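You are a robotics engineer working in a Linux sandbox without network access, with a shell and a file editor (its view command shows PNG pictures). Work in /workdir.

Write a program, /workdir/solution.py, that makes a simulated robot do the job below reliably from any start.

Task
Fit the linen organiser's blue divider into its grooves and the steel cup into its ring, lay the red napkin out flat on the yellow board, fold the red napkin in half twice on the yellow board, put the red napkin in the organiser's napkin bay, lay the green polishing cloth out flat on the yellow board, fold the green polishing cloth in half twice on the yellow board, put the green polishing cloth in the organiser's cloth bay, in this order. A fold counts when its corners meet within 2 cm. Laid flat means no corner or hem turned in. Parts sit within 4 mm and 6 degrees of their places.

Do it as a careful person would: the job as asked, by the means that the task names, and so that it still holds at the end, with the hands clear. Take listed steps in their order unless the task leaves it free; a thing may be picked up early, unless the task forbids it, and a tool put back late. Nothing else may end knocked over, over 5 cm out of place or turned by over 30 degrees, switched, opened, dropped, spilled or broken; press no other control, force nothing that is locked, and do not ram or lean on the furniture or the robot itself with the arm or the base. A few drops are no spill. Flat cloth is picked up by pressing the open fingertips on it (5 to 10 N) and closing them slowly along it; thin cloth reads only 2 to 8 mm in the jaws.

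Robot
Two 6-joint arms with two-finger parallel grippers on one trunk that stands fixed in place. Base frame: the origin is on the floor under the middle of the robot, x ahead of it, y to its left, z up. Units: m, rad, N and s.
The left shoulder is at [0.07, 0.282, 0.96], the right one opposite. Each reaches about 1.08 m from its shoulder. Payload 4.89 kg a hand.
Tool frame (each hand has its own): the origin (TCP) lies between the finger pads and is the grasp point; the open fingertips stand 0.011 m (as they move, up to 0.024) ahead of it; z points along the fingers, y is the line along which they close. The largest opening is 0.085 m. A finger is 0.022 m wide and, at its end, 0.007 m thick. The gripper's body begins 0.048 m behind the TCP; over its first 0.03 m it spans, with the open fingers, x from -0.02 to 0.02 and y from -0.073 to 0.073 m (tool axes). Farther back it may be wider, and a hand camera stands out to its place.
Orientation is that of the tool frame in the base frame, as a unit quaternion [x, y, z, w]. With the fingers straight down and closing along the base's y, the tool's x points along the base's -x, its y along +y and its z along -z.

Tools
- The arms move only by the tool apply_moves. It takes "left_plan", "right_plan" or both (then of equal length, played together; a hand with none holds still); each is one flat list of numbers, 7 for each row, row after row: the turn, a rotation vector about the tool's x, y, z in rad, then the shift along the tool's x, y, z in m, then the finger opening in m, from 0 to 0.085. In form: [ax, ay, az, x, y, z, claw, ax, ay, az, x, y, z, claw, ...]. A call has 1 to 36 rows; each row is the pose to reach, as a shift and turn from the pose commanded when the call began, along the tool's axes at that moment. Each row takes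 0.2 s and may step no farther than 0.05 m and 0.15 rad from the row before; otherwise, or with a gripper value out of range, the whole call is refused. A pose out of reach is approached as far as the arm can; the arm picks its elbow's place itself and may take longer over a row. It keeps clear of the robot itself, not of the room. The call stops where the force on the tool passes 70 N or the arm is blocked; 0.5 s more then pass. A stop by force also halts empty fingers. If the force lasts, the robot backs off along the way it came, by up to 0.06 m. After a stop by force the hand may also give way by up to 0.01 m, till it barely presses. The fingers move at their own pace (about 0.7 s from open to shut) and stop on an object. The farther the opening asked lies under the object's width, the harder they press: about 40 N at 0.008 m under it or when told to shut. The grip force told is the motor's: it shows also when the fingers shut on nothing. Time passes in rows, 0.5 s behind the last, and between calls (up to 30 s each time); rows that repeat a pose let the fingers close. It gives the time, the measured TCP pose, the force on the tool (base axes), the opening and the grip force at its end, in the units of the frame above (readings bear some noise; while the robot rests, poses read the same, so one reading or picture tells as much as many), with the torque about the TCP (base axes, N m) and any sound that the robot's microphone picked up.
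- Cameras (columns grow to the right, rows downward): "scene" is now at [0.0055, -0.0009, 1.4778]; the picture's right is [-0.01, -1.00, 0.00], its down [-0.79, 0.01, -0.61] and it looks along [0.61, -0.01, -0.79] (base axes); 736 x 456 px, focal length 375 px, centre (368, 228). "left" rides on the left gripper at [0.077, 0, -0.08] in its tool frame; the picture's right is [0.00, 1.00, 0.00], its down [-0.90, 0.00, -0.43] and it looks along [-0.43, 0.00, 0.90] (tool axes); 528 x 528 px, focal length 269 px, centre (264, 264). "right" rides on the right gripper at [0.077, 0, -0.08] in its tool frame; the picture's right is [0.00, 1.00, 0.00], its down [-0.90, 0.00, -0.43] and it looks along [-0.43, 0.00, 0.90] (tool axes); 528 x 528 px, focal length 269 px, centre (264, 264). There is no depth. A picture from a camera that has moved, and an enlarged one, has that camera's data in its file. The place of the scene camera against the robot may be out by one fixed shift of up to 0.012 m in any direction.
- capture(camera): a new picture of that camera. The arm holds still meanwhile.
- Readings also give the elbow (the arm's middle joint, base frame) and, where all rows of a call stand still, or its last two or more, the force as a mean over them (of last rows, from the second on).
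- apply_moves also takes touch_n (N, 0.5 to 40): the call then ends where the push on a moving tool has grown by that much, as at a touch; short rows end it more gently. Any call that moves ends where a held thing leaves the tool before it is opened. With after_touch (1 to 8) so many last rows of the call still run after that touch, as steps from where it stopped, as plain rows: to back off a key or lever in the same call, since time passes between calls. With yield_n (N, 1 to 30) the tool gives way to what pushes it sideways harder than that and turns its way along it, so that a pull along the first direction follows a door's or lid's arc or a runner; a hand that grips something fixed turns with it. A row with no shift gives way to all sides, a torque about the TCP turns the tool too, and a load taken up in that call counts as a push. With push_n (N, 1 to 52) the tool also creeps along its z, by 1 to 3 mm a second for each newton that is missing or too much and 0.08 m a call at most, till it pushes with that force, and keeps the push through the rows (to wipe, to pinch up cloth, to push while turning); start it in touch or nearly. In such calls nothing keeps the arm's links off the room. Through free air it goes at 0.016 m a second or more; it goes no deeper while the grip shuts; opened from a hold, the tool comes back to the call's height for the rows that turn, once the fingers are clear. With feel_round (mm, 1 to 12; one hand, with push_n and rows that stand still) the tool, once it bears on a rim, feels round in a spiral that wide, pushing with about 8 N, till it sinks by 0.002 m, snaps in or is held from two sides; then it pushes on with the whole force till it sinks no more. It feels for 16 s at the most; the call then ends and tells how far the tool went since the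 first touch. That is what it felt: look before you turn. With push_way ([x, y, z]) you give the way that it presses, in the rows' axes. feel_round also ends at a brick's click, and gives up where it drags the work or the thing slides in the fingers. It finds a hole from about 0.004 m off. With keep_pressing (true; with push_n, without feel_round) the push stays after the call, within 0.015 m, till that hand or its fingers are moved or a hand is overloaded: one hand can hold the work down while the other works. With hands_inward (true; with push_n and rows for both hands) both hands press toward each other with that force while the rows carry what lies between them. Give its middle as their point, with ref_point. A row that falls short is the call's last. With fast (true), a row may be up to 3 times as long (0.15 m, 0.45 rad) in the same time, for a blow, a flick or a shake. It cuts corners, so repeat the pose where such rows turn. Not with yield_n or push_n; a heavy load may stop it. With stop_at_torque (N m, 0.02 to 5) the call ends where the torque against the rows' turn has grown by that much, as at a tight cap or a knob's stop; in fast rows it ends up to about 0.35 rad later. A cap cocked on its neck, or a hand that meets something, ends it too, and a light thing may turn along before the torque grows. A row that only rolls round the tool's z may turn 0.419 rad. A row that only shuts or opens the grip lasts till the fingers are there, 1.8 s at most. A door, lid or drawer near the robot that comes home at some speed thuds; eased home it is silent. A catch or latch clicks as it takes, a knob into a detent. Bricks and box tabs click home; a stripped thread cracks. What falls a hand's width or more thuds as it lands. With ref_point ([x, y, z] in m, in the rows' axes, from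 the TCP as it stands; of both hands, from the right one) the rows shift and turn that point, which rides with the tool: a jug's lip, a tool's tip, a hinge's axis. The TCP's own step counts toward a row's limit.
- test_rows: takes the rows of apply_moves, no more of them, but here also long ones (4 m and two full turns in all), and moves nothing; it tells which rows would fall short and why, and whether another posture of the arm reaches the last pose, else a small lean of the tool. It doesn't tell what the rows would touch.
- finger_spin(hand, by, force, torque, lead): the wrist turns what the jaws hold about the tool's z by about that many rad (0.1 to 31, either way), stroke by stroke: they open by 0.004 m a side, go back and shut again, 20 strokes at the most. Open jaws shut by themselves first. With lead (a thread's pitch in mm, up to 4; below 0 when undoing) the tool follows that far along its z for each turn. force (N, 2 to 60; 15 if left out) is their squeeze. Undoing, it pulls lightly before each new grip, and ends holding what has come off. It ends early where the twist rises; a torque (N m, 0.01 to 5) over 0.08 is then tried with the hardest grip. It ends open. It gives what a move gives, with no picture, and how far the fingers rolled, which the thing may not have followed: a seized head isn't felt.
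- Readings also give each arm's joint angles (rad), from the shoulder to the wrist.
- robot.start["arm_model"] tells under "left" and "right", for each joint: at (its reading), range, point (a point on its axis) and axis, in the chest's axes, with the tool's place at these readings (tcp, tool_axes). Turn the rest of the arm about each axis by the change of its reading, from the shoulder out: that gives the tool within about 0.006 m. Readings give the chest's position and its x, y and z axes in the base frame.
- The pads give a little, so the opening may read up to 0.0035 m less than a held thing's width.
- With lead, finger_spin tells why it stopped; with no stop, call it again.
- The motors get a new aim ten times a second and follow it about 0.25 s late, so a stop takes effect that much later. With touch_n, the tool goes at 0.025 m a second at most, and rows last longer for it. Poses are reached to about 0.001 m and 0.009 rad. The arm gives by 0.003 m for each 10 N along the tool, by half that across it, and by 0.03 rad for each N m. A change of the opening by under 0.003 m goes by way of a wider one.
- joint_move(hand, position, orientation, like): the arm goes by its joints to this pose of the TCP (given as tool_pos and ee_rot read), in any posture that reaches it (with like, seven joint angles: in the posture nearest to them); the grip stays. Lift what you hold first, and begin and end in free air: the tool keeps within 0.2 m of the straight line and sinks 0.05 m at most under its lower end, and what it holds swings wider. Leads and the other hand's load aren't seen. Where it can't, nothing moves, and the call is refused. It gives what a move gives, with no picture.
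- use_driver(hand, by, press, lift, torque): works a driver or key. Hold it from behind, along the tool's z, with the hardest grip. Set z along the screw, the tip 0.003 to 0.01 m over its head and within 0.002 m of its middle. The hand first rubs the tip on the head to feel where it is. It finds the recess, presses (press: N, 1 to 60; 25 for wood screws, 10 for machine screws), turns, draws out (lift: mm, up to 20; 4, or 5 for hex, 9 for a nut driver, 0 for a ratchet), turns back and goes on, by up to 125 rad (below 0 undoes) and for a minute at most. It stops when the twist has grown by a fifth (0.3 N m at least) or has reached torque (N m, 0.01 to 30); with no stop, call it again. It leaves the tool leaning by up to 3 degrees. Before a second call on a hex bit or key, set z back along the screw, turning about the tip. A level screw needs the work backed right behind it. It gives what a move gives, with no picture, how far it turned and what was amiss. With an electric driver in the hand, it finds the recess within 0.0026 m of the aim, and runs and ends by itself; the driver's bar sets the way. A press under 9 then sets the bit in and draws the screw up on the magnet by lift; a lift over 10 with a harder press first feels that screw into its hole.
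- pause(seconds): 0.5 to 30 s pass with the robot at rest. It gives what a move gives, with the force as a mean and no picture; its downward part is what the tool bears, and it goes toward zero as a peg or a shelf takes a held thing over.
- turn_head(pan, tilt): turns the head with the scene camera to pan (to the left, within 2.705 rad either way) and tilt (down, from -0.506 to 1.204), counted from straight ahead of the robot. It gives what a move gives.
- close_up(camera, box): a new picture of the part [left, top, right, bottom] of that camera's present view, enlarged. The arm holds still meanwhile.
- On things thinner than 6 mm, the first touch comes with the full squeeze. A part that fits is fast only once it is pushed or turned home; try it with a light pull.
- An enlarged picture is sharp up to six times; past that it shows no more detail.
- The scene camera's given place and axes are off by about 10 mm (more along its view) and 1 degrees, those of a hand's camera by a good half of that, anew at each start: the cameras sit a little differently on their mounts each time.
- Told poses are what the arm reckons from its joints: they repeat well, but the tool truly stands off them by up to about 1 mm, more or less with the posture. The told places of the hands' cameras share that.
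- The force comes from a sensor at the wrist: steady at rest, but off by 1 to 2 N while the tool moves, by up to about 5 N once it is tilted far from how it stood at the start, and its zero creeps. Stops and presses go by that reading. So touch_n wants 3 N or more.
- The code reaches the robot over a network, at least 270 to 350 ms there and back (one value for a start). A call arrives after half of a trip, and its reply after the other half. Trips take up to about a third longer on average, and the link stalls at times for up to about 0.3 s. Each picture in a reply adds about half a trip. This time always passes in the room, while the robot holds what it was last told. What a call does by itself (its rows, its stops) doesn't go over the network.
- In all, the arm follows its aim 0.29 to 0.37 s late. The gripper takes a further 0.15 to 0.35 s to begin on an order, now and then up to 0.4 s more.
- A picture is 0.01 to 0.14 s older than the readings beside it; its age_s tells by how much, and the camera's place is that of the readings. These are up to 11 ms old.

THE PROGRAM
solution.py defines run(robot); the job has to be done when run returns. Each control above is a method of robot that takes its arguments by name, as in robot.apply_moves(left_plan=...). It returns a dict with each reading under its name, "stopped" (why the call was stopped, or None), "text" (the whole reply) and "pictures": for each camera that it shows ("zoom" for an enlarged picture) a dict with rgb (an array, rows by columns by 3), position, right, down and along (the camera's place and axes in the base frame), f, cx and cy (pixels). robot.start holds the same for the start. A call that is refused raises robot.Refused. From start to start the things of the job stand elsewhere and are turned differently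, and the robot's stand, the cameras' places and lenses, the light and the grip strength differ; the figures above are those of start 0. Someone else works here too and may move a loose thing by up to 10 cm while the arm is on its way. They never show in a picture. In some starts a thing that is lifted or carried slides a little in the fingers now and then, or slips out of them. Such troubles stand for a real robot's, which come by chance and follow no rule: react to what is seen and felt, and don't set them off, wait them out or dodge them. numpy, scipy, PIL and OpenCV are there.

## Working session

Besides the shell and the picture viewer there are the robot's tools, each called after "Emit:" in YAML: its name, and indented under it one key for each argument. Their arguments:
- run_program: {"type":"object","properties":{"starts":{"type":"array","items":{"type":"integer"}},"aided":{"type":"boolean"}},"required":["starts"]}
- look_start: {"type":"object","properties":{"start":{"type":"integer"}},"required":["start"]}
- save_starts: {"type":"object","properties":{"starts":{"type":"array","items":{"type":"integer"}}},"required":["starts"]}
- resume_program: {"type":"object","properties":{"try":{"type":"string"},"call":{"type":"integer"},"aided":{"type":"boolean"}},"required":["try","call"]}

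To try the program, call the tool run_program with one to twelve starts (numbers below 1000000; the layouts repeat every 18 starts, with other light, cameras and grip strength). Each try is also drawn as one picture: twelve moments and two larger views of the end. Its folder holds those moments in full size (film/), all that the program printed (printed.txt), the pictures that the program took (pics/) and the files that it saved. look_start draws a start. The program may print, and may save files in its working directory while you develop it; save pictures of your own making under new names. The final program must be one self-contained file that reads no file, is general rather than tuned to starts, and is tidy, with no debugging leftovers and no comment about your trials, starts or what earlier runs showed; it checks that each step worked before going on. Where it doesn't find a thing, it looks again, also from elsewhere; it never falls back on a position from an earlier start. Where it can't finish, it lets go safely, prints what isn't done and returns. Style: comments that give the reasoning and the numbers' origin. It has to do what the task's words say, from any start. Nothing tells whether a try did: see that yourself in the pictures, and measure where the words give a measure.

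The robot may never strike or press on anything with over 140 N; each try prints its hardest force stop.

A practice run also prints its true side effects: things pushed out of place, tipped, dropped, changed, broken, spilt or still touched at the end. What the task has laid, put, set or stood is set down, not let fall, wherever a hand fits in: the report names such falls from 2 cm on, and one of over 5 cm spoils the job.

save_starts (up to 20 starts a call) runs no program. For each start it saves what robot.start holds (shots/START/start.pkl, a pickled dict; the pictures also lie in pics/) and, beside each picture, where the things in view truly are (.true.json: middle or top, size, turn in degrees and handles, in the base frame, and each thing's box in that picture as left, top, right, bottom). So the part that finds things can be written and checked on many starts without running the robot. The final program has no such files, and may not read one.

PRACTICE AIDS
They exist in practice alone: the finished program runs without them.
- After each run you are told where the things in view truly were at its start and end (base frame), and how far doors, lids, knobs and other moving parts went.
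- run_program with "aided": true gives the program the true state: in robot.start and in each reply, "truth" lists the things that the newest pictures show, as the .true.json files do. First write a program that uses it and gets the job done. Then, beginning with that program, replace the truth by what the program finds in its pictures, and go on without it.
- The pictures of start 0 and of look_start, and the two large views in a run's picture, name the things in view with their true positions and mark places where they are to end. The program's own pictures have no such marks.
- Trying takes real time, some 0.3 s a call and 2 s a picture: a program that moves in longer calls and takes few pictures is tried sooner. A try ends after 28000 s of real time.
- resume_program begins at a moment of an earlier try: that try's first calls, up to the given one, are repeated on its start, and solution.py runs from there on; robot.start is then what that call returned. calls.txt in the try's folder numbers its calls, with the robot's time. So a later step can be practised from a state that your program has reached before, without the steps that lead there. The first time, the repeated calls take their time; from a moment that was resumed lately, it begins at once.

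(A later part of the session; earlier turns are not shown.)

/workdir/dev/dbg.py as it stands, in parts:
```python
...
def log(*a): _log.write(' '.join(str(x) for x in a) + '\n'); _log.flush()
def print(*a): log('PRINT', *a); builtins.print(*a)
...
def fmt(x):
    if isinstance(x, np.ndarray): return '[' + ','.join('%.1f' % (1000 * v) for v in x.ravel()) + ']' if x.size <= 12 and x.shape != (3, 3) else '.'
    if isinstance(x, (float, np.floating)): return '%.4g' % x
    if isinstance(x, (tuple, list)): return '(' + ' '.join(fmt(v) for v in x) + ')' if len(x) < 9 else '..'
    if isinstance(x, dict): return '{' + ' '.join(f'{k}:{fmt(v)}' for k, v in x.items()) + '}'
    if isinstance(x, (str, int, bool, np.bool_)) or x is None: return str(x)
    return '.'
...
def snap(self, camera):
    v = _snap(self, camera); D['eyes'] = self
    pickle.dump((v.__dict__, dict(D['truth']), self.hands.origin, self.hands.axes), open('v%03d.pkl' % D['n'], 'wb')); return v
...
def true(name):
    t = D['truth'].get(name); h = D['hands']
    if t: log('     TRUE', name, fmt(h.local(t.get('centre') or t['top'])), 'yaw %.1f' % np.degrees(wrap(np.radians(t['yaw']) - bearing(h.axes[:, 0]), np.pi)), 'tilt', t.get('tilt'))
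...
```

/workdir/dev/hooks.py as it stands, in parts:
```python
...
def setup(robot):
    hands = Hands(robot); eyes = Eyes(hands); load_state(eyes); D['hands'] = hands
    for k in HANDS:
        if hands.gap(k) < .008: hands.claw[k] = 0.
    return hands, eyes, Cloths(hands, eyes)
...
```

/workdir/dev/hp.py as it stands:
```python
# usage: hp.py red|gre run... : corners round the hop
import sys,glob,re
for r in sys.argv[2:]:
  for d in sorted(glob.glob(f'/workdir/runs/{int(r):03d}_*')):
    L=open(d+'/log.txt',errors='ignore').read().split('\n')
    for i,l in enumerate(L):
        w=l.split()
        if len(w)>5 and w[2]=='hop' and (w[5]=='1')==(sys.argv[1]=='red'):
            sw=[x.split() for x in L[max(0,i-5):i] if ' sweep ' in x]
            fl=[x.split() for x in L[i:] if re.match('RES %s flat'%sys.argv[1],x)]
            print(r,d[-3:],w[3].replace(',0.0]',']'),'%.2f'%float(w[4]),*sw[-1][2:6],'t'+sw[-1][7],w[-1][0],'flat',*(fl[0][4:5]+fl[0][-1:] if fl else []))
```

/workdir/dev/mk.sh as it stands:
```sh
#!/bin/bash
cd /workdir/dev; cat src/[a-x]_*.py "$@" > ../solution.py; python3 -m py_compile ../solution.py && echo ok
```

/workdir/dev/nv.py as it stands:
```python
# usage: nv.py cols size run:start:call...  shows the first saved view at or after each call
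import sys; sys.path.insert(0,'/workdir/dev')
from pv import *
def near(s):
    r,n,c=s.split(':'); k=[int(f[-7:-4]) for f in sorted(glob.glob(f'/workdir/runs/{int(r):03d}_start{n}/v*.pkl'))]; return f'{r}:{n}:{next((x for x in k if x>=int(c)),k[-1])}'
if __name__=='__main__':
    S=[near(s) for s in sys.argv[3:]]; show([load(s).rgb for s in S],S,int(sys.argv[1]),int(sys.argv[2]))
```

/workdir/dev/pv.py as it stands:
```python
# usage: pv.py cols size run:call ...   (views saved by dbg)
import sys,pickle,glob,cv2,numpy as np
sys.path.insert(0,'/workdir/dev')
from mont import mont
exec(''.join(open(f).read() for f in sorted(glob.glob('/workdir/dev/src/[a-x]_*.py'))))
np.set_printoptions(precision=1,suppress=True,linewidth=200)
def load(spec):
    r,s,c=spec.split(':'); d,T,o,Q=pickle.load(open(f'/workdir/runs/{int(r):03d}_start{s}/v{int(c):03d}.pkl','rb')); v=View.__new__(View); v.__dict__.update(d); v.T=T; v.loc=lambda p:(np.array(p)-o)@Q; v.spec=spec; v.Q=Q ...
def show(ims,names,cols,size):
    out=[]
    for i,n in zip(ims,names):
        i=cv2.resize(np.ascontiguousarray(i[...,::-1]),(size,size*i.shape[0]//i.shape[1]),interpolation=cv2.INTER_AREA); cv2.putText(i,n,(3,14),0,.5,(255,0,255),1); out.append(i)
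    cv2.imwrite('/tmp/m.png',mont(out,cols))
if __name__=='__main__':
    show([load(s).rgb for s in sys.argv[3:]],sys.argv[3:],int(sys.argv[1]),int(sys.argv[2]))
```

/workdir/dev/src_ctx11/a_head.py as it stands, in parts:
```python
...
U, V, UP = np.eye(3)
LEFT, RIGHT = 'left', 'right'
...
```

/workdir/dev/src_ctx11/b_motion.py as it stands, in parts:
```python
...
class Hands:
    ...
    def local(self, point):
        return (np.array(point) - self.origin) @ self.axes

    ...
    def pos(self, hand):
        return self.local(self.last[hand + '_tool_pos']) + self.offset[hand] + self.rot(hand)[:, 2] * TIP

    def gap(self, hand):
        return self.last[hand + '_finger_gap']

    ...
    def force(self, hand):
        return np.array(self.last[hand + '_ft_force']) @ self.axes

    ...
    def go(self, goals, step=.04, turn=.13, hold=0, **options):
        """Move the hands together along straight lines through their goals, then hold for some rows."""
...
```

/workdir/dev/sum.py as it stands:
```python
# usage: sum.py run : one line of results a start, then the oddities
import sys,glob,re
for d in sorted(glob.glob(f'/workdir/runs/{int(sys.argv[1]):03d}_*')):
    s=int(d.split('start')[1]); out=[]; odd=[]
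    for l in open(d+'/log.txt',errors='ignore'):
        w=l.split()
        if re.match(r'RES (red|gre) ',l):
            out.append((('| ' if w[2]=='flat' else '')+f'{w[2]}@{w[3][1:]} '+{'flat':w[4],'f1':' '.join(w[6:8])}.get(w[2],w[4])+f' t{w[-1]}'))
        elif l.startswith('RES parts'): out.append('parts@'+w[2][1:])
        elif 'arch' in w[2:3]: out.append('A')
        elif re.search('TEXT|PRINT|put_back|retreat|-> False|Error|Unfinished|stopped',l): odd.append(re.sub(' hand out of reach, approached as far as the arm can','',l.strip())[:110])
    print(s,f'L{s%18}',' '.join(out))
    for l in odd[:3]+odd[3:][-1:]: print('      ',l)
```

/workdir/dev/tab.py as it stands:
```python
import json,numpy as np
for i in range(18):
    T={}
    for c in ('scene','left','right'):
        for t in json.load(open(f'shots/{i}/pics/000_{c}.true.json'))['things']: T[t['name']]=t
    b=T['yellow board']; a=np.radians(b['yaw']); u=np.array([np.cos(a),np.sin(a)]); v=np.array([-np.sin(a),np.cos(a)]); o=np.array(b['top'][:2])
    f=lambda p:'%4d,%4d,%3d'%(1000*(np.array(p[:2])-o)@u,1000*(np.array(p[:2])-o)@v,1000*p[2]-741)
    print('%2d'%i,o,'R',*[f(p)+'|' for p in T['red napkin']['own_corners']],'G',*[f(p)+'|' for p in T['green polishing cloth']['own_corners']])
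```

Emit:
run_program:
  starts: [176,180,183,187,190,192,195,197]
  aided: true

```text
start 176: the program ran to its end; ended at 907 s after 338 calls; force stops 0; side effects: none; picture: runs/077_start176/film.png
truly, at the start (base frame, m): divider middle [0.866, 0.052, 0.773], turned -47.0 degrees; straw cup middle [0.788, 0.214, 0.775], turned -17.0 degrees; red napkin middle [0.467, 0.05, 0.738], its own corners [[0.296, 0.069, 0.71], [0.47, -0.106, 0.698], [0.638, 0.038, 0.747], [0.473, 0.224, 0.74]], 98% lying open; yellow board top [0.721, -0.081, 0.744], turned -45.0 degrees; organiser's napkin bay top [0.87, -0.3, 0.745], turned -45.0 degrees; green polishing cloth middle [0.609, 0.184, 0.741], its own corners [[0.419, 0.199, 0.738], [0.585, 0.0, 0.746], [0.789, 0.166, 0.741], [0.623, 0.366, 0.741]], 100% lying open; organiser's cloth bay top [0.993, -0.177, 0.745], turned -45.0 degrees
truly, at the end (base frame, m): divider middle [0.931, -0.238, 0.772], turned -45.0 degrees; straw cup middle [0.952, -0.053, 0.78], turned -27.0 degrees; red napkin middle [0.861, -0.297, 0.751], its own corners [[0.947, -0.299, 0.747], [0.943, -0.302, 0.748], [0.939, -0.296, 0.751], [0.937, -0.301, 0.746]], 26% lying open; yellow board top [0.721, -0.081, 0.744], turned -45.0 degrees; organiser's napkin bay top [0.87, -0.3, 0.745], turned -45.0 degrees; green polishing cloth middle [0.994, -0.183, 0.75], its own corners [[0.991, -0.094, 0.746], [0.998, -0.1, 0.749], [0.972, -0.1, 0.746], [1.001, -0.1, 0.746]], 29% lying open; organiser's cloth bay top [0.993, -0.177, 0.745], turned -45.0 degrees; linen organiser middle [0.91, -0.217, 0.757], turned -45.0 degrees

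start 180: the program ran to its end; ended at 934 s after 350 calls; force stops 0; side effects: none; picture: runs/077_start180/film.png
truly, at the start (base frame, m): divider middle [0.856, 0.049, 0.773], turned -47.0 degrees; straw cup middle [0.77, 0.16, 0.775], turned 129.0 degrees; red napkin middle [0.476, 0.061, 0.739], its own corners [[0.304, 0.094, 0.717], [0.448, -0.091, 0.698], [0.644, 0.02, 0.747], [0.512, 0.231, 0.741]], 100% lying open; yellow board top [0.721, -0.081, 0.744], turned -45.0 degrees; organiser's napkin bay top [0.87, -0.3, 0.745], turned -45.0 degrees; green polishing cloth middle [0.612, 0.219, 0.739], its own corners [[0.43, 0.203, 0.715], [0.611, 0.035, 0.745], [0.792, 0.225, 0.741], [0.616, 0.388, 0.709]], 100% lying open; organiser's cloth bay top [0.993, -0.177, 0.745], turned -45.0 degrees; measure leaflet middle [0.956, 0.459, 0.873], turned 45.0 degrees
truly, at the end (base frame, m): divider middle [0.932, -0.238, 0.772], turned -45.0 degrees; straw cup middle [0.952, -0.054, 0.78], turned 116.0 degrees; red napkin middle [0.863, -0.297, 0.75], its own corners [[0.948, -0.293, 0.747], [0.942, -0.29, 0.748], [0.942, -0.272, 0.75], [0.942, -0.297, 0.746]], 28% lying open; yellow board top [0.721, -0.081, 0.744], turned -45.0 degrees; organiser's napkin bay top [0.87, -0.3, 0.745], turned -45.0 degrees; green polishing cloth middle [0.993, -0.176, 0.753], its own corners [[0.99, -0.087, 0.746], [0.997, -0.092, 0.747], [0.98, -0.089, 0.747], [1.013, -0.116, 0.746]], 27% lying open; organiser's cloth bay top [0.993, -0.177, 0.745], turned -45.0 degrees; linen organiser middle [0.91, -0.217, 0.757], turned -45.0 degrees

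start 183: the program ran to its end; ended at 926 s after 341 calls; force stops 0; side effects: none; picture: runs/077_start183/film.png
truly, at the start (base frame, m): divider middle [0.796, 0.122, 0.773], turned -44.0 degrees; straw cup middle [0.684, 0.228, 0.775], turned 147.0 degrees; red napkin middle [0.421, 0.115, 0.74], its own corners [[0.251, 0.095, 0.709], [0.443, -0.061, 0.74], [0.592, 0.143, 0.746], [0.39, 0.287, 0.74]], 100% lying open; yellow board top [0.651, -0.01, 0.744], turned -45.0 degrees; organiser's napkin bay top [0.799, -0.229, 0.745], turned -45.0 degrees; green polishing cloth middle [0.553, 0.311, 0.738], its own corners [[0.377, 0.292, 0.707], [0.549, 0.128, 0.742], [0.733, 0.314, 0.741], [0.562, 0.476, 0.703]], 98% lying open; organiser's cloth bay top [0.922, -0.106, 0.745], turned -45.0 degrees; linen organiser middle [0.84, -0.147, 0.757], turned -45.0 degrees
truly, at the end (base frame, m): divider middle [0.861, -0.169, 0.772], turned -45.0 degrees; straw cup middle [0.88, 0.016, 0.78], turned 152.0 degrees; red napkin middle [0.787, -0.226, 0.751], its own corners [[0.871, -0.23, 0.746], [0.87, -0.232, 0.747], [0.868, -0.225, 0.751], [0.861, -0.228, 0.746]], 28% lying open; yellow board top [0.651, -0.01, 0.744], turned -45.0 degrees; organiser's napkin bay top [0.799, -0.229, 0.745], turned -45.0 degrees; green polishing cloth middle [0.922, -0.105, 0.75], its own corners [[0.916, -0.014, 0.747], [0.928, -0.023, 0.749], [0.908, -0.018, 0.748], [0.92, -0.022, 0.746]], 27% lying open; organiser's cloth bay top [0.922, -0.106, 0.745], turned -45.0 degrees; linen organiser middle [0.84, -0.147, 0.757], turned -45.0 degrees

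start 187: the program ran to its end; ended at 370 s after 145 calls; force stops 0; side effects: none; picture: runs/077_start187/film.png
truly, at the start (base frame, m): divider middle [0.829, -0.052, 0.773], turned -42.0 degrees; straw cup middle [0.739, 0.035, 0.775], turned 137.0 degrees; red napkin middle [0.437, -0.04, 0.739], its own corners [[0.266, -0.015, 0.711], [0.409, -0.199, 0.705], [0.606, -0.074, 0.749], [0.467, 0.133, 0.741]], 100% lying open; yellow board top [0.686, -0.187, 0.744], turned -45.0 degrees; organiser's napkin bay top [0.834, -0.406, 0.745], turned -45.0 degrees; green polishing cloth middle [0.591, 0.119, 0.74], its own corners [[0.413, 0.13, 0.707], [0.561, -0.063, 0.742], [0.771, 0.095, 0.741], [0.61, 0.292, 0.717]], 100% lying open; organiser's cloth bay top [0.957, -0.283, 0.745], turned -45.0 degrees
truly, at the end (base frame, m): divider middle [0.896, -0.344, 0.772], turned -45.0 degrees; straw cup middle [0.916, -0.159, 0.78], turned 127.0 degrees; red napkin middle [0.71, -0.182, 0.746], its own corners [[0.531, -0.177, 0.745], [0.705, -0.354, 0.745], [0.854, -0.211, 0.745], [0.671, -0.049, 0.745]], 90% lying open; yellow board top [0.686, -0.187, 0.744], turned -45.0 degrees; organiser's napkin bay top [0.834, -0.406, 0.745], turned -45.0 degrees; green polishing cloth middle [0.591, 0.118, 0.74], its own corners [[0.413, 0.13, 0.708], [0.56, -0.064, 0.741], [0.77, 0.093, 0.741], [0.611, 0.292, 0.719]], 100% lying open; organiser's cloth bay top [0.957, -0.283, 0.745], turned -45.0 degrees; linen organiser middle [0.875, -0.323, 0.757], turned -45.0 degrees
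Stopped: the red cloth would not lie flat on the board. Not done: lay out the red cloth, fold the red cloth, fold again the red cloth, put away the red cloth, lay out the green cloth, fold the green cloth, fold again the green cloth, put away the green cloth.

start 190: the program ran to its end; ended at 540 s after 237 calls; force stops 0; side effects: none; picture: runs/077_start190/film.png
truly, at the start (base frame, m): divider middle [0.873, 0.197, 0.773], turned -35.0 degrees; straw cup middle [0.781, 0.291, 0.775], turned 131.0 degrees; red napkin middle [0.486, 0.181, 0.74], its own corners [[0.324, 0.174, 0.699], [0.504, 0.006, 0.732], [0.657, 0.204, 0.747], [0.459, 0.354, 0.74]], 100% lying open; yellow board top [0.721, 0.061, 0.744], turned -45.0 degrees; organiser's napkin bay top [0.87, -0.158, 0.745], turned -45.0 degrees; green polishing cloth middle [0.616, 0.353, 0.74], its own corners [[0.426, 0.345, 0.734], [0.615, 0.169, 0.746], [0.797, 0.359, 0.741], [0.61, 0.532, 0.724]], 100% lying open; organiser's cloth bay top [0.993, -0.035, 0.745], turned -45.0 degrees; linen organiser middle [0.91, -0.076, 0.757], turned -45.0 degrees; divider rest middle [0.873, 0.197, 0.75], turned -35.0 degrees
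truly, at the end (base frame, m): divider middle [0.932, -0.097, 0.772], turned -45.0 degrees; straw cup middle [0.79, 0.28, 0.765], turned 46.0 degrees; red napkin middle [0.486, 0.181, 0.74], its own corners [[0.324, 0.174, 0.699], [0.504, 0.006, 0.732], [0.657, 0.204, 0.747], [0.459, 0.354, 0.74]], 100% lying open; yellow board top [0.721, 0.061, 0.744], turned -45.0 degrees; organiser's napkin bay top [0.87, -0.158, 0.745], turned -45.0 degrees; green polishing cloth middle [0.616, 0.353, 0.74], its own corners [[0.426, 0.345, 0.735], [0.616, 0.169, 0.746], [0.797, 0.359, 0.741], [0.61, 0.532, 0.724]], 100% lying open; organiser's cloth bay top [0.993, -0.035, 0.745], turned -45.0 degrees; linen organiser middle [0.91, -0.076, 0.757], turned -45.0 degrees
Stopped: the cup would not go into its ring. Not done: fit the cup, lay out the red cloth, fold the red cloth, fold again the red cloth, put away the red cloth, lay out the green cloth, fold the green cloth, fold again the green cloth, put away the green cloth.

start 192: the program ran to its end; ended at 910 s after 339 calls; force stops 0; side effects: none; picture: runs/077_start192/film.png
truly, at the start (base frame, m): divider middle [0.795, 0.131, 0.773], turned -45.0 degrees; straw cup middle [0.759, 0.242, 0.775], turned -103.0 degrees; red napkin middle [0.402, 0.125, 0.739], its own corners [[0.22, 0.147, 0.735], [0.391, -0.031, 0.699], [0.573, 0.101, 0.748], [0.421, 0.298, 0.741]], 100% lying open; yellow board top [0.651, -0.01, 0.744], turned -45.0 degrees; organiser's napkin bay top [0.799, -0.229, 0.745], turned -45.0 degrees; green polishing cloth middle [0.574, 0.277, 0.741], its own corners [[0.384, 0.278, 0.742], [0.566, 0.093, 0.749], [0.756, 0.274, 0.741], [0.573, 0.459, 0.736]],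 100% lying open; organiser's cloth bay top [0.922, -0.106, 0.745], turned -45.0 degrees; linen organiser middle [0.84, -0.147, 0.757], turned -45.0 degrees; divider rest middle [0.795, 0.131, 0.75], turned -45.0 degrees
truly, at the end (base frame, m): divider middle [0.861, -0.167, 0.772], turned -45.0 degrees; straw cup middle [0.881, 0.016, 0.78], turned -96.0 degrees; red napkin middle [0.781, -0.227, 0.75], its own corners [[0.869, -0.23, 0.747], [0.861, -0.239, 0.749], [0.861, -0.228, 0.755], [0.86, -0.229, 0.746]], 27% lying open; yellow board top [0.651, -0.01, 0.744], turned -45.0 degrees; organiser's napkin bay top [0.799, -0.229, 0.745], turned -45.0 degrees; green polishing cloth middle [0.923, -0.104, 0.75], its own corners [[0.916, -0.012, 0.747], [0.922, -0.017, 0.749], [0.911, -0.021, 0.753], [0.924, -0.023, 0.746]], 27% lying open; organiser's cloth bay top [0.922, -0.106, 0.745], turned -45.0 degrees; linen organiser middle [0.84, -0.147, 0.757], turned -45.0 degrees

start 195: the program ran to its end; ended at 551 s after 250 calls; force stops 0; side effects: none; picture: runs/077_start195/film.png
truly, at the start (base frame, m): divider middle [0.795, 0.131, 0.773], turned -45.0 degrees; straw cup middle [0.694, 0.227, 0.775], turned 135.0 degrees; red napkin middle [0.384, 0.131, 0.737], its own corners [[0.214, 0.138, 0.705], [0.395, -0.032, 0.708], [0.556, 0.133, 0.741], [0.382, 0.298, 0.719]], 96% lying open; yellow board top [0.651, -0.01, 0.744], turned -45.0 degrees; organiser's napkin bay top [0.799, -0.229, 0.745], turned -45.0 degrees; green polishing cloth middle [0.533, 0.282, 0.739], its own corners [[0.35, 0.28, 0.715], [0.519, 0.098, 0.742], [0.713, 0.275, 0.741], [0.541, 0.46, 0.722]], 100% lying open; organiser's cloth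 bay top [0.922, -0.106, 0.745], turned -45.0 degrees; linen organiser middle [0.84, -0.147, 0.757], turned -45.0 degrees; divider rest middle [0.795, 0.131, 0.75], turned -45.0 degrees
truly, at the end (base frame, m): divider middle [0.862, -0.169, 0.772], turned -45.0 degrees; straw cup middle [0.7, 0.229, 0.766], turned -133.0 degrees; red napkin middle [0.384, 0.131, 0.737], its own corners [[0.214, 0.138, 0.705], [0.395, -0.032, 0.708], [0.556, 0.133, 0.741], [0.381, 0.3, 0.721]], 96% lying open; yellow board top [0.651, -0.01, 0.744], turned -45.0 degrees; organiser's napkin bay top [0.8, -0.23, 0.745], turned -45.0 degrees; green polishing cloth middle [0.548, 0.277, 0.741], its own corners [[0.365, 0.294, 0.722], [0.525, 0.097, 0.742], [0.711, 0.24, 0.741], [0.571, 0.455, 0.738]], 100% lying open; organiser's cloth bay top [0.923, -0.107, 0.745], turned -45.0 degrees; linen organiser middle [0.841, -0.147, 0.757], turned -45.0 degrees
Stopped: the cup would not go into its ring. Not done: fit the cup, lay out the red cloth, fold the red cloth, fold again the red cloth, put away the red cloth, lay out the green cloth, fold the green cloth, fold again the green cloth, put away the green cloth.

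start 197: the program ran to its end; ended at 1019 s after 379 calls; force stops 0; side effects: none; picture: runs/077_start197/film.png
truly, at the start (base frame, m): divider middle [0.798, 0.194, 0.773], turned -47.0 degrees; straw cup middle [0.711, 0.286, 0.775], turned 142.0 degrees; red napkin middle [0.392, 0.211, 0.739], its own corners [[0.22, 0.205, 0.712], [0.387, 0.042, 0.718], [0.565, 0.206, 0.741], [0.395, 0.385, 0.732]], 100% lying open; yellow board top [0.651, 0.061, 0.744], turned -45.0 degrees; organiser's napkin bay top [0.799, -0.158, 0.745], turned -45.0 degrees; green polishing cloth middle [0.551, 0.351, 0.741], its own corners [[0.361, 0.326, 0.742], [0.567, 0.167, 0.747], [0.73, 0.373, 0.741], [0.532, 0.524, 0.717]], 100% lying open; organiser's cloth bay top [0.922, -0.035, 0.745], turned -45.0 degrees; measure leaflet middle [0.885, 0.6, 0.873], turned 45.0 degrees; linen organiser middle [0.84, -0.076, 0.757], turned -45.0 degrees; divider rest middle [0.798, 0.194, 0.75], turned -47.0 degrees
truly, at the end (base frame, m): divider middle [0.86, -0.098, 0.772], turned -45.0 degrees; straw cup middle [0.88, 0.087, 0.78], turned 147.0 degrees; red napkin middle [0.794, -0.172, 0.752], its own corners [[0.791, -0.09, 0.747], [0.796, -0.09, 0.747], [0.789, -0.088, 0.749], [0.801, -0.096, 0.746]], 27% lying open; yellow board top [0.651, 0.061, 0.744], turned -45.0 degrees; organiser's napkin bay top [0.799, -0.159, 0.745], turned -45.0 degrees; green polishing cloth middle [0.926, -0.039, 0.751], its own corners [[0.912, 0.052, 0.746], [0.925, 0.047, 0.746], [0.92, 0.047, 0.747], [0.919, -0.004, 0.747]], 27% lying open; organiser's cloth bay top [0.923, -0.036, 0.745], turned -45.0 degrees; linen organiser middle [0.84, -0.077, 0.757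], turned -45.0 degrees
```

```bash
cd /workdir/dev; python3 sum.py 77 | grep -v "out of reach\|joint 3"; for d in ../runs/077_*; do grep -h "^LAY" $d/log.txt | awk -v s=${d: -3} '{printf "%s", ($3=="-" ? "\n" s " " $2 : "") " | " $4 " " $6 " " $7 " " $8 " " $9 " e" $11}'; done; echo; for s in 190 195; do grep -v "seen" ../runs/077_start$s/log.txt | head -12 | cut -c1-170; done; grep -A16 "RES parts" ../runs/077_start187/log.txt | cut -c1-120
```

```text
176 L14 parts@112 | flat@145 240 t12 f1@171 0,-1 -1,-1 t16 f2@190 7 t25 bay@226 10 t33 | flat@251 252 t7 f1@277 4,-6 1,8 t16 f2@296 20 t34 bay@337 29 t29
180 L0 parts@112 | flat@145 243 t9 f1@171 -4,6 0,3 t17 f2@190 16 t26 bay@226 25 t27 | flat@257 255 t8 f1@283 3,-3 0,7 t17 f2@302 13 t34 bay@349 43 t29
       c318 TEXT stopped in row 2 (right hand): the held thing left the tool; the commanded pose is now the measured 
183 L3 parts@115 | flat@148 238 t12 f1@174 -1,1 -1,-1 t17 f2@193 9 t29 bay@229 10 t30 | flat@254 256 t6 f1@280 4,-1 1,10 t17 f2@299 12 t34 bay@340 21 t30
       c315 TEXT stopped in row 2 (right hand): the held thing left the tool; the commanded pose is now the measured 
187 L7 parts@111 | flat@144 190 t15
       PRINT Stopped: the red cloth would not lie flat on the board. Not done: lay out the red cloth, fold the red cl
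190 L10 
       c70 TEXT stopped in row 18 (left hand): the held thing left the tool; the commanded pose is now the measured o
       PRINT Stopped: the cup would not go into its ring. Not done: fit the cup, lay out the red cloth, fold the red 
192 L12 parts@114 | flat@147 247 t9 f1@173 -1,-1 -2,2 t15 f2@192 8 t33 bay@228 13 t27 | flat@252 260 t2 f1@278 5,-8 3,3 t18 f2@297 11 t25 bay@338 15 t29
       c313 TEXT stopped in row 2 (right hand): the held thing left the tool; the commanded pose is now the measured 
195 L15 
       c48 TEXT stopped in row 1 (right hand): the held thing left the tool; the commanded pose is now the measured o
       c90 TEXT stopped in row 17 (left hand): the held thing left the tool; the commanded pose is now the measured o
       PRINT Stopped: the cup would not go into its ring. Not done: fit the cup, lay out the red cloth, fold the red 
197 L17 parts@149 | flat@182 249 t4 f1@208 0,-1 -1,4 t16 f2@227 10 t29 bay@262 15 t33 | flat@292 260 t2 f1@318 1,-2 -1,3 t16 f2@337 9 t38 bay@378 56 t27
       152 c62 insert left [249.5,36.8,29.4] 0.03 -> False
       164 c67 put_back left [0.2,198.8,30.4] 0.06 -> None

176 red | scoop 11 -2,2 -1,1 0,-7 e104 | old 14 -3,10 1,12 1,13 e83 | circle 11 -1,8 2,11 1,8 e69 | wall 10 -4,9 -1,8 -1,1 e81 | shallow 10 -8,6 -4,6 -5,-1 e82
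176 gre | scoop 23 -5,-5 -3,-4 -16,-16 e104 | old 43 -23,32 -21,35 -34,27 e80 | circle 58 -40,36 -36,41 -49,32 e61 | wall 53 -37,37 -29,39 -46,26 e80 | shallow 24 -12,-2 -2,-1 -19,-15 e87
180 red | scoop 23 5,4 0,-6 -9,-15 e97 | old 22 -7,6 -8,4 -22,-2 e77 | circle 20 -8,1 -8,2 -20,0 e60 | wall 21 2,11 4,5 -10,-7 e76 | shallow 25 -7,1 -5,-5 -19,-17 e76
180 gre | scoop 16 -3,-1 -2,-4 -11,-10 e106 | old 22 -6,-3 -2,5 -13,4 e79 | circle 15 -4,9 4,14 -9,8 e68 | wall 17 3,14 8,14 -6,6 e87 | shallow 42 -37,4 -28,6 -42,-2 e90
183 red | scoop 12 -1,2 -2,-2 -4,-8 e98 | shallow 9 -3,8 -1,8 -4,1 e80 | old 17 -13,11 -10,13 -13,10 e78 | circle 16 -13,6 -10,10 -13,6 e62 | wall 11 -6,9 -4,9 -7,3 e79
183 gre | scoop 16 -3,-3 2,-6 -8,-13 e107 | shallow 19 -6,3 5,4 -11,-6 e94 | old 36 -11,-1 -3,34 -16,26 e81 | circle 41 -12,-5 2,33 -16,24 e74 | wall 20 -10,3 6,6 -11,-4 e91
192 red | scoop 11 -3,1 -1,0 -6,-6 e98 | old 21 -6,1 0,4 -3,21 e71 | circle 14 -5,6 1,13 -6,7 e53 | wall 13 -3,6 1,6 -6,-4 e78 | shallow 13 -5,8 6,8 -3,0 e78
192 gre | scoop 15 -8,-2 -6,-1 -9,-11 e112 | old 15 -9,10 -10,11 -13,4 e94 | circle 31 -26,16 -23,20 -29,11 e70 | wall 14 -10,3 -6,4 -11,-5 e94 | shallow 13 -13,3 -5,5 -10,-6 e92
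197 red | scoop 13 -1,0 -2,-4 -7,-10 e98 | circle 15 -9,2 -8,6 -15,-1 e65 | wall 11 3,10 6,8 -3,1 e80 | shallow 15 -10,0 -4,-1 -12,-8 e80 | old 15 -12,-2 -8,2 -14,-1 e77
197 gre | scoop 10 -2,1 3,-6 -2,-9 e106 | circle 9 -5,2 4,5 -4,2 e72 | wall 9 -6,0 3,-1 -4,-5 e90 | shallow 12 -10,3 2,2 -5,-2 e92 | old 57 -45,34 -32,40 -35,38 e80
RES edge -0.1773 [-0.4,1.1,0.0]
 131 c52 insert left [240.2,36.9,29.2] 0.03 -> True
 136 c56 divider_seated left -> True
     TRUE divider [260.8,36.3,28.2] yaw -0.1 tilt 0
     c70 TEXT stopped in row 18 (left hand): the held thing left the tool; the commanded pose is now the measured one
 187 c75 free_cup [-120.0,204.0,0.0] -> None
     c87 TEXT right hand out of reach, approached as far as the arm can: row 2 (row 2: joint 3 at its end (1 is at the shoulder); short by 0.032 m and 0.0 rad)
     c88 TEXT right hand out of reach, approached as far as the arm can: row 3 (row 3: joint 3 at its end (1 is at the shoulder); short by 0.035 m and 0.017 rad)
     c110 TEXT right hand out of reach, approached as far as the arm can: row 2 (row 2: joint 3 at its end (1 is at the shoulder); short by 0.035 m and 0.0 rad)
     c111 TEXT right hand out of reach, approached as far as the arm can: row 3 (row 3: joint 3 at its end (1 is at the shoulder); short by 0.036 m and 0.0 rad)
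     c133 TEXT right hand out of reach, approached as far as the arm can: row 2 (row 2: joint 3 at its end (1 is at the shoulder); short by 0.035 m and 0.0 rad)
     c134 TEXT right hand out of reach, approached as far as the arm can: row 3 (row 3: joint 3 at its end (1 is at the shoulder); short by 0.036 m and 0.0 rad)
RES edge -0.1772 [0.9,1.0,0.0]
     c48 TEXT stopped in row 1 (right hand): the held thing left the tool; the commanded pose is now the measured one
 169 c72 insert left [240.5,36.7,29.7] 0.03 -> True
 174 c76 divider_seated left -> True
     TRUE divider [261.8,36.1,28.1] yaw -0.0 tilt 0
     c90 TEXT stopped in row 17 (left hand): the held thing left the tool; the commanded pose is now the measured one
 223 c95 free_cup [-136.0,197.0,0.0] -> None
PRINT Stopped: the cup would not go into its ring. Not done: fit the cup, lay out the red cloth, fold the red cloth, fold again the red cloth, put away the red cloth, lay
RES parts c111
     seen -400,-170 -182,-182 -132,22 -382,34
  c120 slide -417,-201,-36 -187,-190,-74 -136,-7,6 -379,42,-3 top 6
     seen -394,-195 -169,-178 -132,-6 -378,33
  c125 sweep -420,-199,-22 -176,-183,-66 -145,-69,12 -361,40,-3 top 19 l 2.0
  c128 sweep -318,-168,-3 -73,-203,-28 -35,-9,1 -272,10,-1 top 14
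 328 c129 hop [-175.4,-25.0,0.0] -0.2161 1 ((0 0.005 0.055) (0.07 0.0543 0.055) (0.105 0.0343 0.012) (0.11 0.0343 0.004)
     seen -318,-164 -70,-179 -29,6 -266,41
  c136 slide -122,-199,-20 126,-196,-32 136,-4,1 -108,-16,1 top 14
     seen -117,-190 123,-184 136,11 -107,16
  c142 slide -116,-103,1 132,-105,1 136,101,1 -108,86,1 top 15
     seen -119,-102 131,-107 137,116 -106,120
RES red flat c144 190 307 top 15
PRINT Stopped: the red cloth would not lie flat on the board. Not done: lay out the red cloth, fold the red cloth, fold 
```

```bash
cd /workdir/runs; sed -n 64,74p 077_start190/calls.txt | cut -c1-200; sed -n 45,49p 077_start195/calls.txt | cut -c1-200;  sed -n 86,92p 077_start195/calls.txt | cut -c1-200; grep -l "left the tool" 0[3-7]*/log.txt | while read f; do grep -H "left the tool" $f | awk '{c=substr($2,2)+0; if (c<125) print $1,$2,$7,$8}' ; done | head -30; cd ../dev; python3 nv.py 4 390 77:190:66 77:190:78 77:195:50 77:195:98
```

```text
64 157.8 s apply_moves
65 160.6 s apply_moves
66 164.5 s apply_moves
67 167.9 s apply_moves
68 170.2 s apply_moves
69 172.3 s apply_moves
70 176.7 s apply_moves
71 178.7 s apply_moves
72 182.1 s apply_moves
73 183.3 s apply_moves
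74 185.5 s apply_moves
45 109.9 s apply_moves
46 111.8 s apply_moves
47 113.1 s apply_moves
48 114.1 s apply_moves
49 114.4 s capture
86 201.6 s apply_moves
87 205.0 s apply_moves
88 207.1 s apply_moves
89 209.2 s apply_moves
90 213.2 s apply_moves
91 215.1 s apply_moves
92 218.6 s apply_moves
038_start135/log.txt: c105 4 (left
038_start142/log.txt: c89 8 (right
039_start137/log.txt: c19 6 (right
040_start137/log.txt: c15 2 (right
040_start137/log.txt: c21 2 (right
040_start137/log.txt: c27 2 (right
040_start137/log.txt: c33 2 (right
062_start168/log.txt: c78 15 (left
062_start168/log.txt: c80 1 (left
073_start190/log.txt: c95 14 (left
077_start190/log.txt: c70 18 (left
077_start195/log.txt: c48 1 (right
077_start195/log.txt: c90 17 (left
```

View /tmp/m.png

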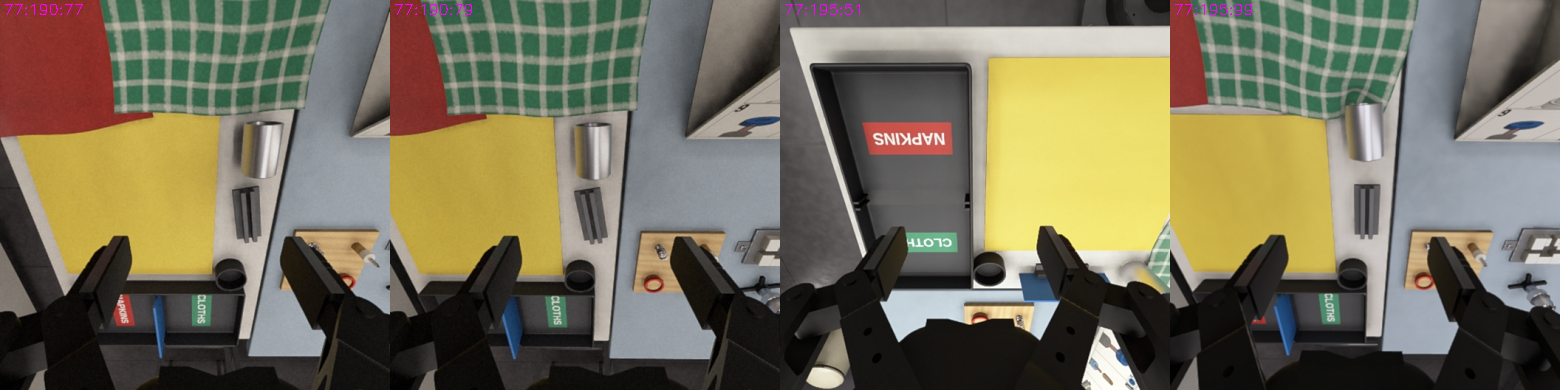

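```bash
cd /workdir/dev; cat > x24.py <<'E'
def run(robot):
    hands, eyes, cl = setup(robot); hands.claw[LEFT] = 0.
    def cup(tag):
        t = D['truth'].get('straw cup'); r = D['truth'].get('divider rest')
        log(tag, 'hand', fmt(hands.pos(LEFT)), 'cup', fmt(hands.local(t['centre'])) if t else None, t and t.get('tilt'), 'gap %.1f' % (hands.gap(LEFT) * 1000), 'F', np.round(hands.force(LEFT), 1), 'rest', r and (fmt(hands.local(r['centre'])), r.get('size')))
    eyes.snap(LEFT); eyes.snap('scene'); cup('start')
    p = hands.pos(LEFT)
    for x in (.02, .04, .06, .075, .09, .105, .125):
        s = hands.go({LEFT: (p + U * x + UP * min(.012, x * .3), None, None)}, step=.005, touch_n=8); cup('%.3f %s' % (x, s))
E
./mk.sh dbg.py hooks.py x24.py; grep -h "free_cup" ../runs/07[367]*/log.txt | awk '{print $4}' | sort | uniq -c | sort -rn | head -20 | tr '\n' ' '
```

```text
ok
      3 [-144.0,192.0,0.0]       3 [-120.0,204.0,0.0]       3 [-119.0,193.0,0.0]       2 [-160.0,255.0,0.0]       2 [-142.0,187.0,0.0]       2 [-136.0,197.0,0.0]       2 [-135.0,204.0,0.0]       2 [-132.0,191.0,0.0]       2 [-128.0,193.0,0.0]       1 [-161.0,256.0,0.0]       1 [-136.0,204.0,0.0]       1 [-136.0,198.0,0.0]       1 [-116.0,201.0,0.0]       1 [-116.0,198.0,0.0]       1 [-115.0,198.0,0.0]       1 [-101.0,255.0,0.0]       1 [-100.0,255.0,0.0]       1 [-100.0,254.0,0.0] 
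```

Emit:
resume_program:
  try: "runs/077_start190"
  call: 69
  aided: true

```text
start 190: the program ran to its end; ended at 187 s after 9 calls; force stops 0; side effects: green cloth is still touched; picture: runs/078_start190/film.png
truly, at the start (base frame, m): divider middle [0.873, 0.197, 0.773], turned -35.0 degrees; straw cup middle [0.781, 0.291, 0.775], turned 131.0 degrees; red napkin middle [0.486, 0.181, 0.74], its own corners [[0.324, 0.174, 0.699], [0.504, 0.006, 0.732], [0.657, 0.204, 0.747], [0.459, 0.354, 0.74]], 100% lying open; yellow board top [0.721, 0.061, 0.744], turned -45.0 degrees; organiser's napkin bay top [0.87, -0.158, 0.745], turned -45.0 degrees; green polishing cloth middle [0.616, 0.353, 0.74], its own corners [[0.426, 0.345, 0.734], [0.615, 0.169, 0.746], [0.797, 0.359, 0.741], [0.61, 0.532, 0.724]], 100% lying open; organiser's cloth bay top [0.993, -0.035, 0.745], turned -45.0 degrees; linen organiser middle [0.91, -0.076, 0.757], turned -45.0 degrees; divider rest middle [0.873, 0.197, 0.75], turned -35.0 degrees
truly, at the end (base frame, m): divider middle [0.932, -0.097, 0.772], turned -45.0 degrees; straw cup middle [0.79, 0.281, 0.765], turned 47.0 degrees; red napkin middle [0.486, 0.181, 0.74], its own corners [[0.324, 0.174, 0.699], [0.504, 0.006, 0.732], [0.657, 0.204, 0.747], [0.459, 0.354, 0.74]], 100% lying open; yellow board top [0.721, 0.061, 0.744], turned -45.0 degrees; organiser's napkin bay top [0.87, -0.158, 0.745], turned -45.0 degrees; green polishing cloth middle [0.616, 0.353, 0.74], its own corners [[0.426, 0.345, 0.735], [0.616, 0.169, 0.746], [0.797, 0.359, 0.741], [0.61, 0.532, 0.724]], 100% lying open; organiser's cloth bay top [0.993, -0.035, 0.745], turned -45.0 degrees; divider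 rest middle [0.872, 0.197, 0.75], turned -35.0 degrees; valve spring middle [1.004, 0.24, 0.763], turned 135.0 degrees; plunger middle [1.061, 0.297, 0.777], turned 135.0 degrees; chamber seal middle [1.064, 0.18, 0.761], turned 135.0 degrees; drying board middle [1.064, 0.237, 0.756], turned 45.0 degrees; chamber seal middle [1.121, 0.237, 0.761], turned 135.0 degrees; linen organiser middle [0.91, -0.076, 0.757], turned -45.0 degrees; measure leaflet middle [0.956, 0.6, 0.873], turned 45.0 degrees; valve body middle [1.239, 0.329, 0.77], turned 57.0 degrees
```

```bash
cd /workdir/runs; cut -c1-200 078_start190/log.txt; grep -h "rest" -o -m1 ../shots/10/pics/000_scene.true.json; python3 - <<'E'
import json
for t in json.load(open('/workdir/shots/10/pics/000_scene.true.json'))['things']:
    if t['name'] in('divider rest','straw cup','divider'): print(t)
E
```

```text
start hand [-141.9,204.8,43.2] cup [-133.6,203.6,39.2] 80 gap 50.0 F [ 2.  -1.3 -1.1] rest ('[10.6,202.0,6.2]', [0.1, 0.044, 0.02])
0.020 None hand [-122.4,204.3,48.8] cup [-114.5,202.9,44.2] 80 gap 50.0 F [ 1.3 -0.8 -1.2] rest ('[10.6,202.0,6.2]', [0.1, 0.044, 0.02])
0.040 None hand [-101.4,204.9,55.7] cup [-94.0,203.5,51.2] 80 gap 50.0 F [ 2.3 -1.7 -1.2] rest ('[10.6,202.0,6.2]', [0.1, 0.044, 0.02])
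     c5 TEXT stopped in row 4 (left hand): the held thing left the tool; the commanded pose is now the measured one
0.060 stopped in row 4 (left hand): the held thing left the tool; the commanded pose is now the measured one hand [-82.1,205.0,55.2] cup [-106.7,203.6,21.2] 90 gap 0.0 F [ 1.5 -1.1 -0.1] rest ('[10.6,
0.075 None hand [-66.8,205.0,55.6] cup [-106.7,203.6,21.2] 90 gap 0.0 F [ 2.  -1.2  0.6] rest ('[10.6,202.0,6.2]', [0.1, 0.044, 0.02])
0.090 None hand [-52.3,204.5,54.2] cup [-106.7,203.6,21.2] 90 gap 0.0 F [ 1.6 -0.6  0. ] rest ('[10.6,202.0,6.2]', [0.1, 0.044, 0.02])
0.105 None hand [-36.7,204.6,55.6] cup [-106.7,203.6,21.2] 90 gap 0.0 F [ 1.7 -0.7 -0.1] rest ('[10.6,202.0,6.2]', [0.1, 0.044, 0.02])
0.125 None hand [-16.9,204.8,55.7] cup [-106.7,203.6,21.2] 90 gap 0.0 F [ 2.  -1.6 -0.3] rest ('[10.6,202.0,6.2]', [0.1, 0.044, 0.02])
rest
{'name': 'divider', 'centre': [0.873, 0.197, 0.773], 'size': [0.165, 0.005, 0.055], 'yaw': -35.0, 'tilt': 0, 'foot_top_z': [0.746, 0.801], 'box': [357, 145, 389, 175]}
{'name': 'straw cup', 'centre': [0.781, 0.291, 0.775], 'size': [0.05, 0.05, 0.07], 'yaw': 131.0, 'tilt': 0, 'foot_top_z': [0.74, 0.81], 'box': [337, 160, 352, 183]}
{'name': 'divider rest', 'centre': [0.873, 0.197, 0.75], 'size': [0.1, 0.044, 0.02], 'yaw': -35.0, 'tilt': 0, 'foot_top_z': [0.74, 0.76], 'box': [365, 157, 387, 175]}
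```

```bash
cd /workdir; python3 dev/tab.py | cut -c1-150; python3 dev/hp.py red 77;  python3 dev/hp.py gre 77
```

```text
 0 [ 0.721 -0.081] R -418,-171,-24| -185,-200,-43| -125,  16,  6| -368,  72,  0| G -406,  -4,-26| -159,   4,  4| -166, 266,  0| -405, 257,-32|
 1 [ 0.721 -0.01 ] R -365,-198,-40| -116,-193,-32| -124,  36,  4| -373,  26,  0| G -405,   0, -7| -147,  21,  6| -163, 283,  0| -408, 262,-30|
 2 [ 0.686 -0.045] R -403,-200,-14| -156,-198,-39| -134,  26,  7| -381,  46,  0| G -411,  19,-43| -182, -21,  0| -137, 236,  0| -393, 276, -9|
 3 [ 0.651 -0.01 ] R -357,-208,-32| -111,-183, -1| -149,  66,  5| -394,  25, -1| G -407,  19,-34| -169,  25,  1| -171, 287,  0| -406, 280,-38|
 4 [ 0.651 -0.081] R -372,-184,  0| -123,-183, -1| -120,  68,  4| -369,  67,  0| G -406,  33,-51| -188,  -5,  0| -146, 253,  0| -398, 284,-23|
 5 [ 0.686 -0.187] R -410,-197,-11| -164,-193,-47| -132,  20,  7| -379,  48,  0| G -405, -19, -8| -149,   6,  6| -171, 267,  0| -410, 242,-33|
 6 [0.651 0.061] R -379,-202,-35| -130,-197,-24| -143,  43,  7| -391,  28, -1| G -409,  16,-30| -167,  13,  2| -160, 276,  0| -406, 279,-26|
 7 [ 0.686 -0.187] R -418,-175,-30| -187,-204,-36| -136,  23,  8| -381,  71,  0| G -417,  31,-34| -176,   0,  1| -139, 259,  0| -392, 284,-24|
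 8 [ 0.757 -0.045] R -410,-178,-24| -171,-192, -2| -154,  59,  0| -398,  72,-12| G -415,  14,-25| -167,  12,  1| -161, 274,  0| -404, 275,-31|
 9 [ 0.721 -0.01 ] R -412,-194, -8| -165,-200,-20| -149,  43,  5| -395,  56, -5| G -412,  -7,-11| -156,  13,  4| -173, 274,  0| -408, 253,-38|
10 [0.721 0.061] R -360,-200,-42| -114,-192, -9| -146,  55,  6| -392,  21, -1| G -409,  -7, -7| -151,   1,  5| -156, 264,  0| -411, 254,-17|
11 [ 0.651 -0.151] R -376,-178,  0| -127,-190, -2| -111,  60,  4| -361,  72,  0| G -414,  24,-30| -169,   4,  1| -146, 263,  0| -400, 278,-23|
12 [ 0.651 -0.01 ] R -415,-193, -6| -168,-198,-42| -133,  23,  7| -380,  55,  0| G -392,  14,  1| -132,  12,  8| -126, 275,  0| -386, 276, -5|
13 [0.686 0.025] R -416,-198, -7| -168,-200,-31| -148,  33,  5| -395,  51, -3| G -419,  26,-20| -166,  18,  1| -156, 281,  0| -403, 274,-36|
14 [ 0.721 -0.081] R -406,-194,-31| -159,-195,-43| -142,  25,  6| -391,  40, -1| G -411, -15, -3| -153, -38,  5| -126, 222,  0| -385, 246,  0|
15 [ 0.651 -0.01 ] R -413,-204,-36| -165,-196,-33| -168,  33,  0| -408,  27,-22| G -417,  -7,-26| -169, -16,  1| -157, 245,  0| -410, 254,-19|
16 [ 0.615 -0.116] R -412,-203, -8| -164,-199,-10| -164,  49,  0| -410,  47,-11| G -405, -12, -2| -146,   0,  6| -152, 261,  0| -409, 251,-11|
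17 [0.651 0.061] R -406,-202,-29| -173,-200,-23| -163,  41,  0| -410,  48, -9| G -392, -17,  1| -134,  15,  6| -164, 276,  0| -411, 243,-24|
77 176 [-171.8,-53.0] -0.07 -243,-186,-87 -12,-173,-3 -35,-12,3 -280,-18,-3 t18 T flat 240 12
77 180 [-175.9,-25.0] -0.23 -317,-161,-3 -76,-202,-35 -20,12,4 -261,25,-3 t23 T flat 243 9
77 183 [-173.4,-10.8] 0.14 -227,-210,-34 11,-148,1 -35,46,14 -272,22,-3 t16 T flat 238 12
77 187 [-175.4,-25.0] -0.22 -318,-168,-3 -73,-203,-28 -35,-9,1 -272,10,-1 t14 T flat 190 15
77 192 [-173.9,-25.0] -0.16 -295,-198,-18 -46,-199,-40 -27,28,7 -272,28,-3 t12 T flat 247 9
77 197 [-182.0,-25.0] -0.04 -285,-194,-65 -39,-193,-37 -60,31,1 -305,5,-3 t3 T flat 249 4
77 176 [-172.5,-34.2] -0.10 -304,-97,-3 -58,-59,1 -77,194,-3 -335,163,-3 t9 T flat 252 7
77 180 [-182.0,9.0] 0.03 -301,-84,-3 -57,-14,1 -112,235,-3 -365,171,-3 t8 T flat 255 8
77 183 [-174.0,29.8] -0.13 -311,-34,-3 -59,3,1 -80,255,-3 -340,228,-3 t9 T flat 256 6
```

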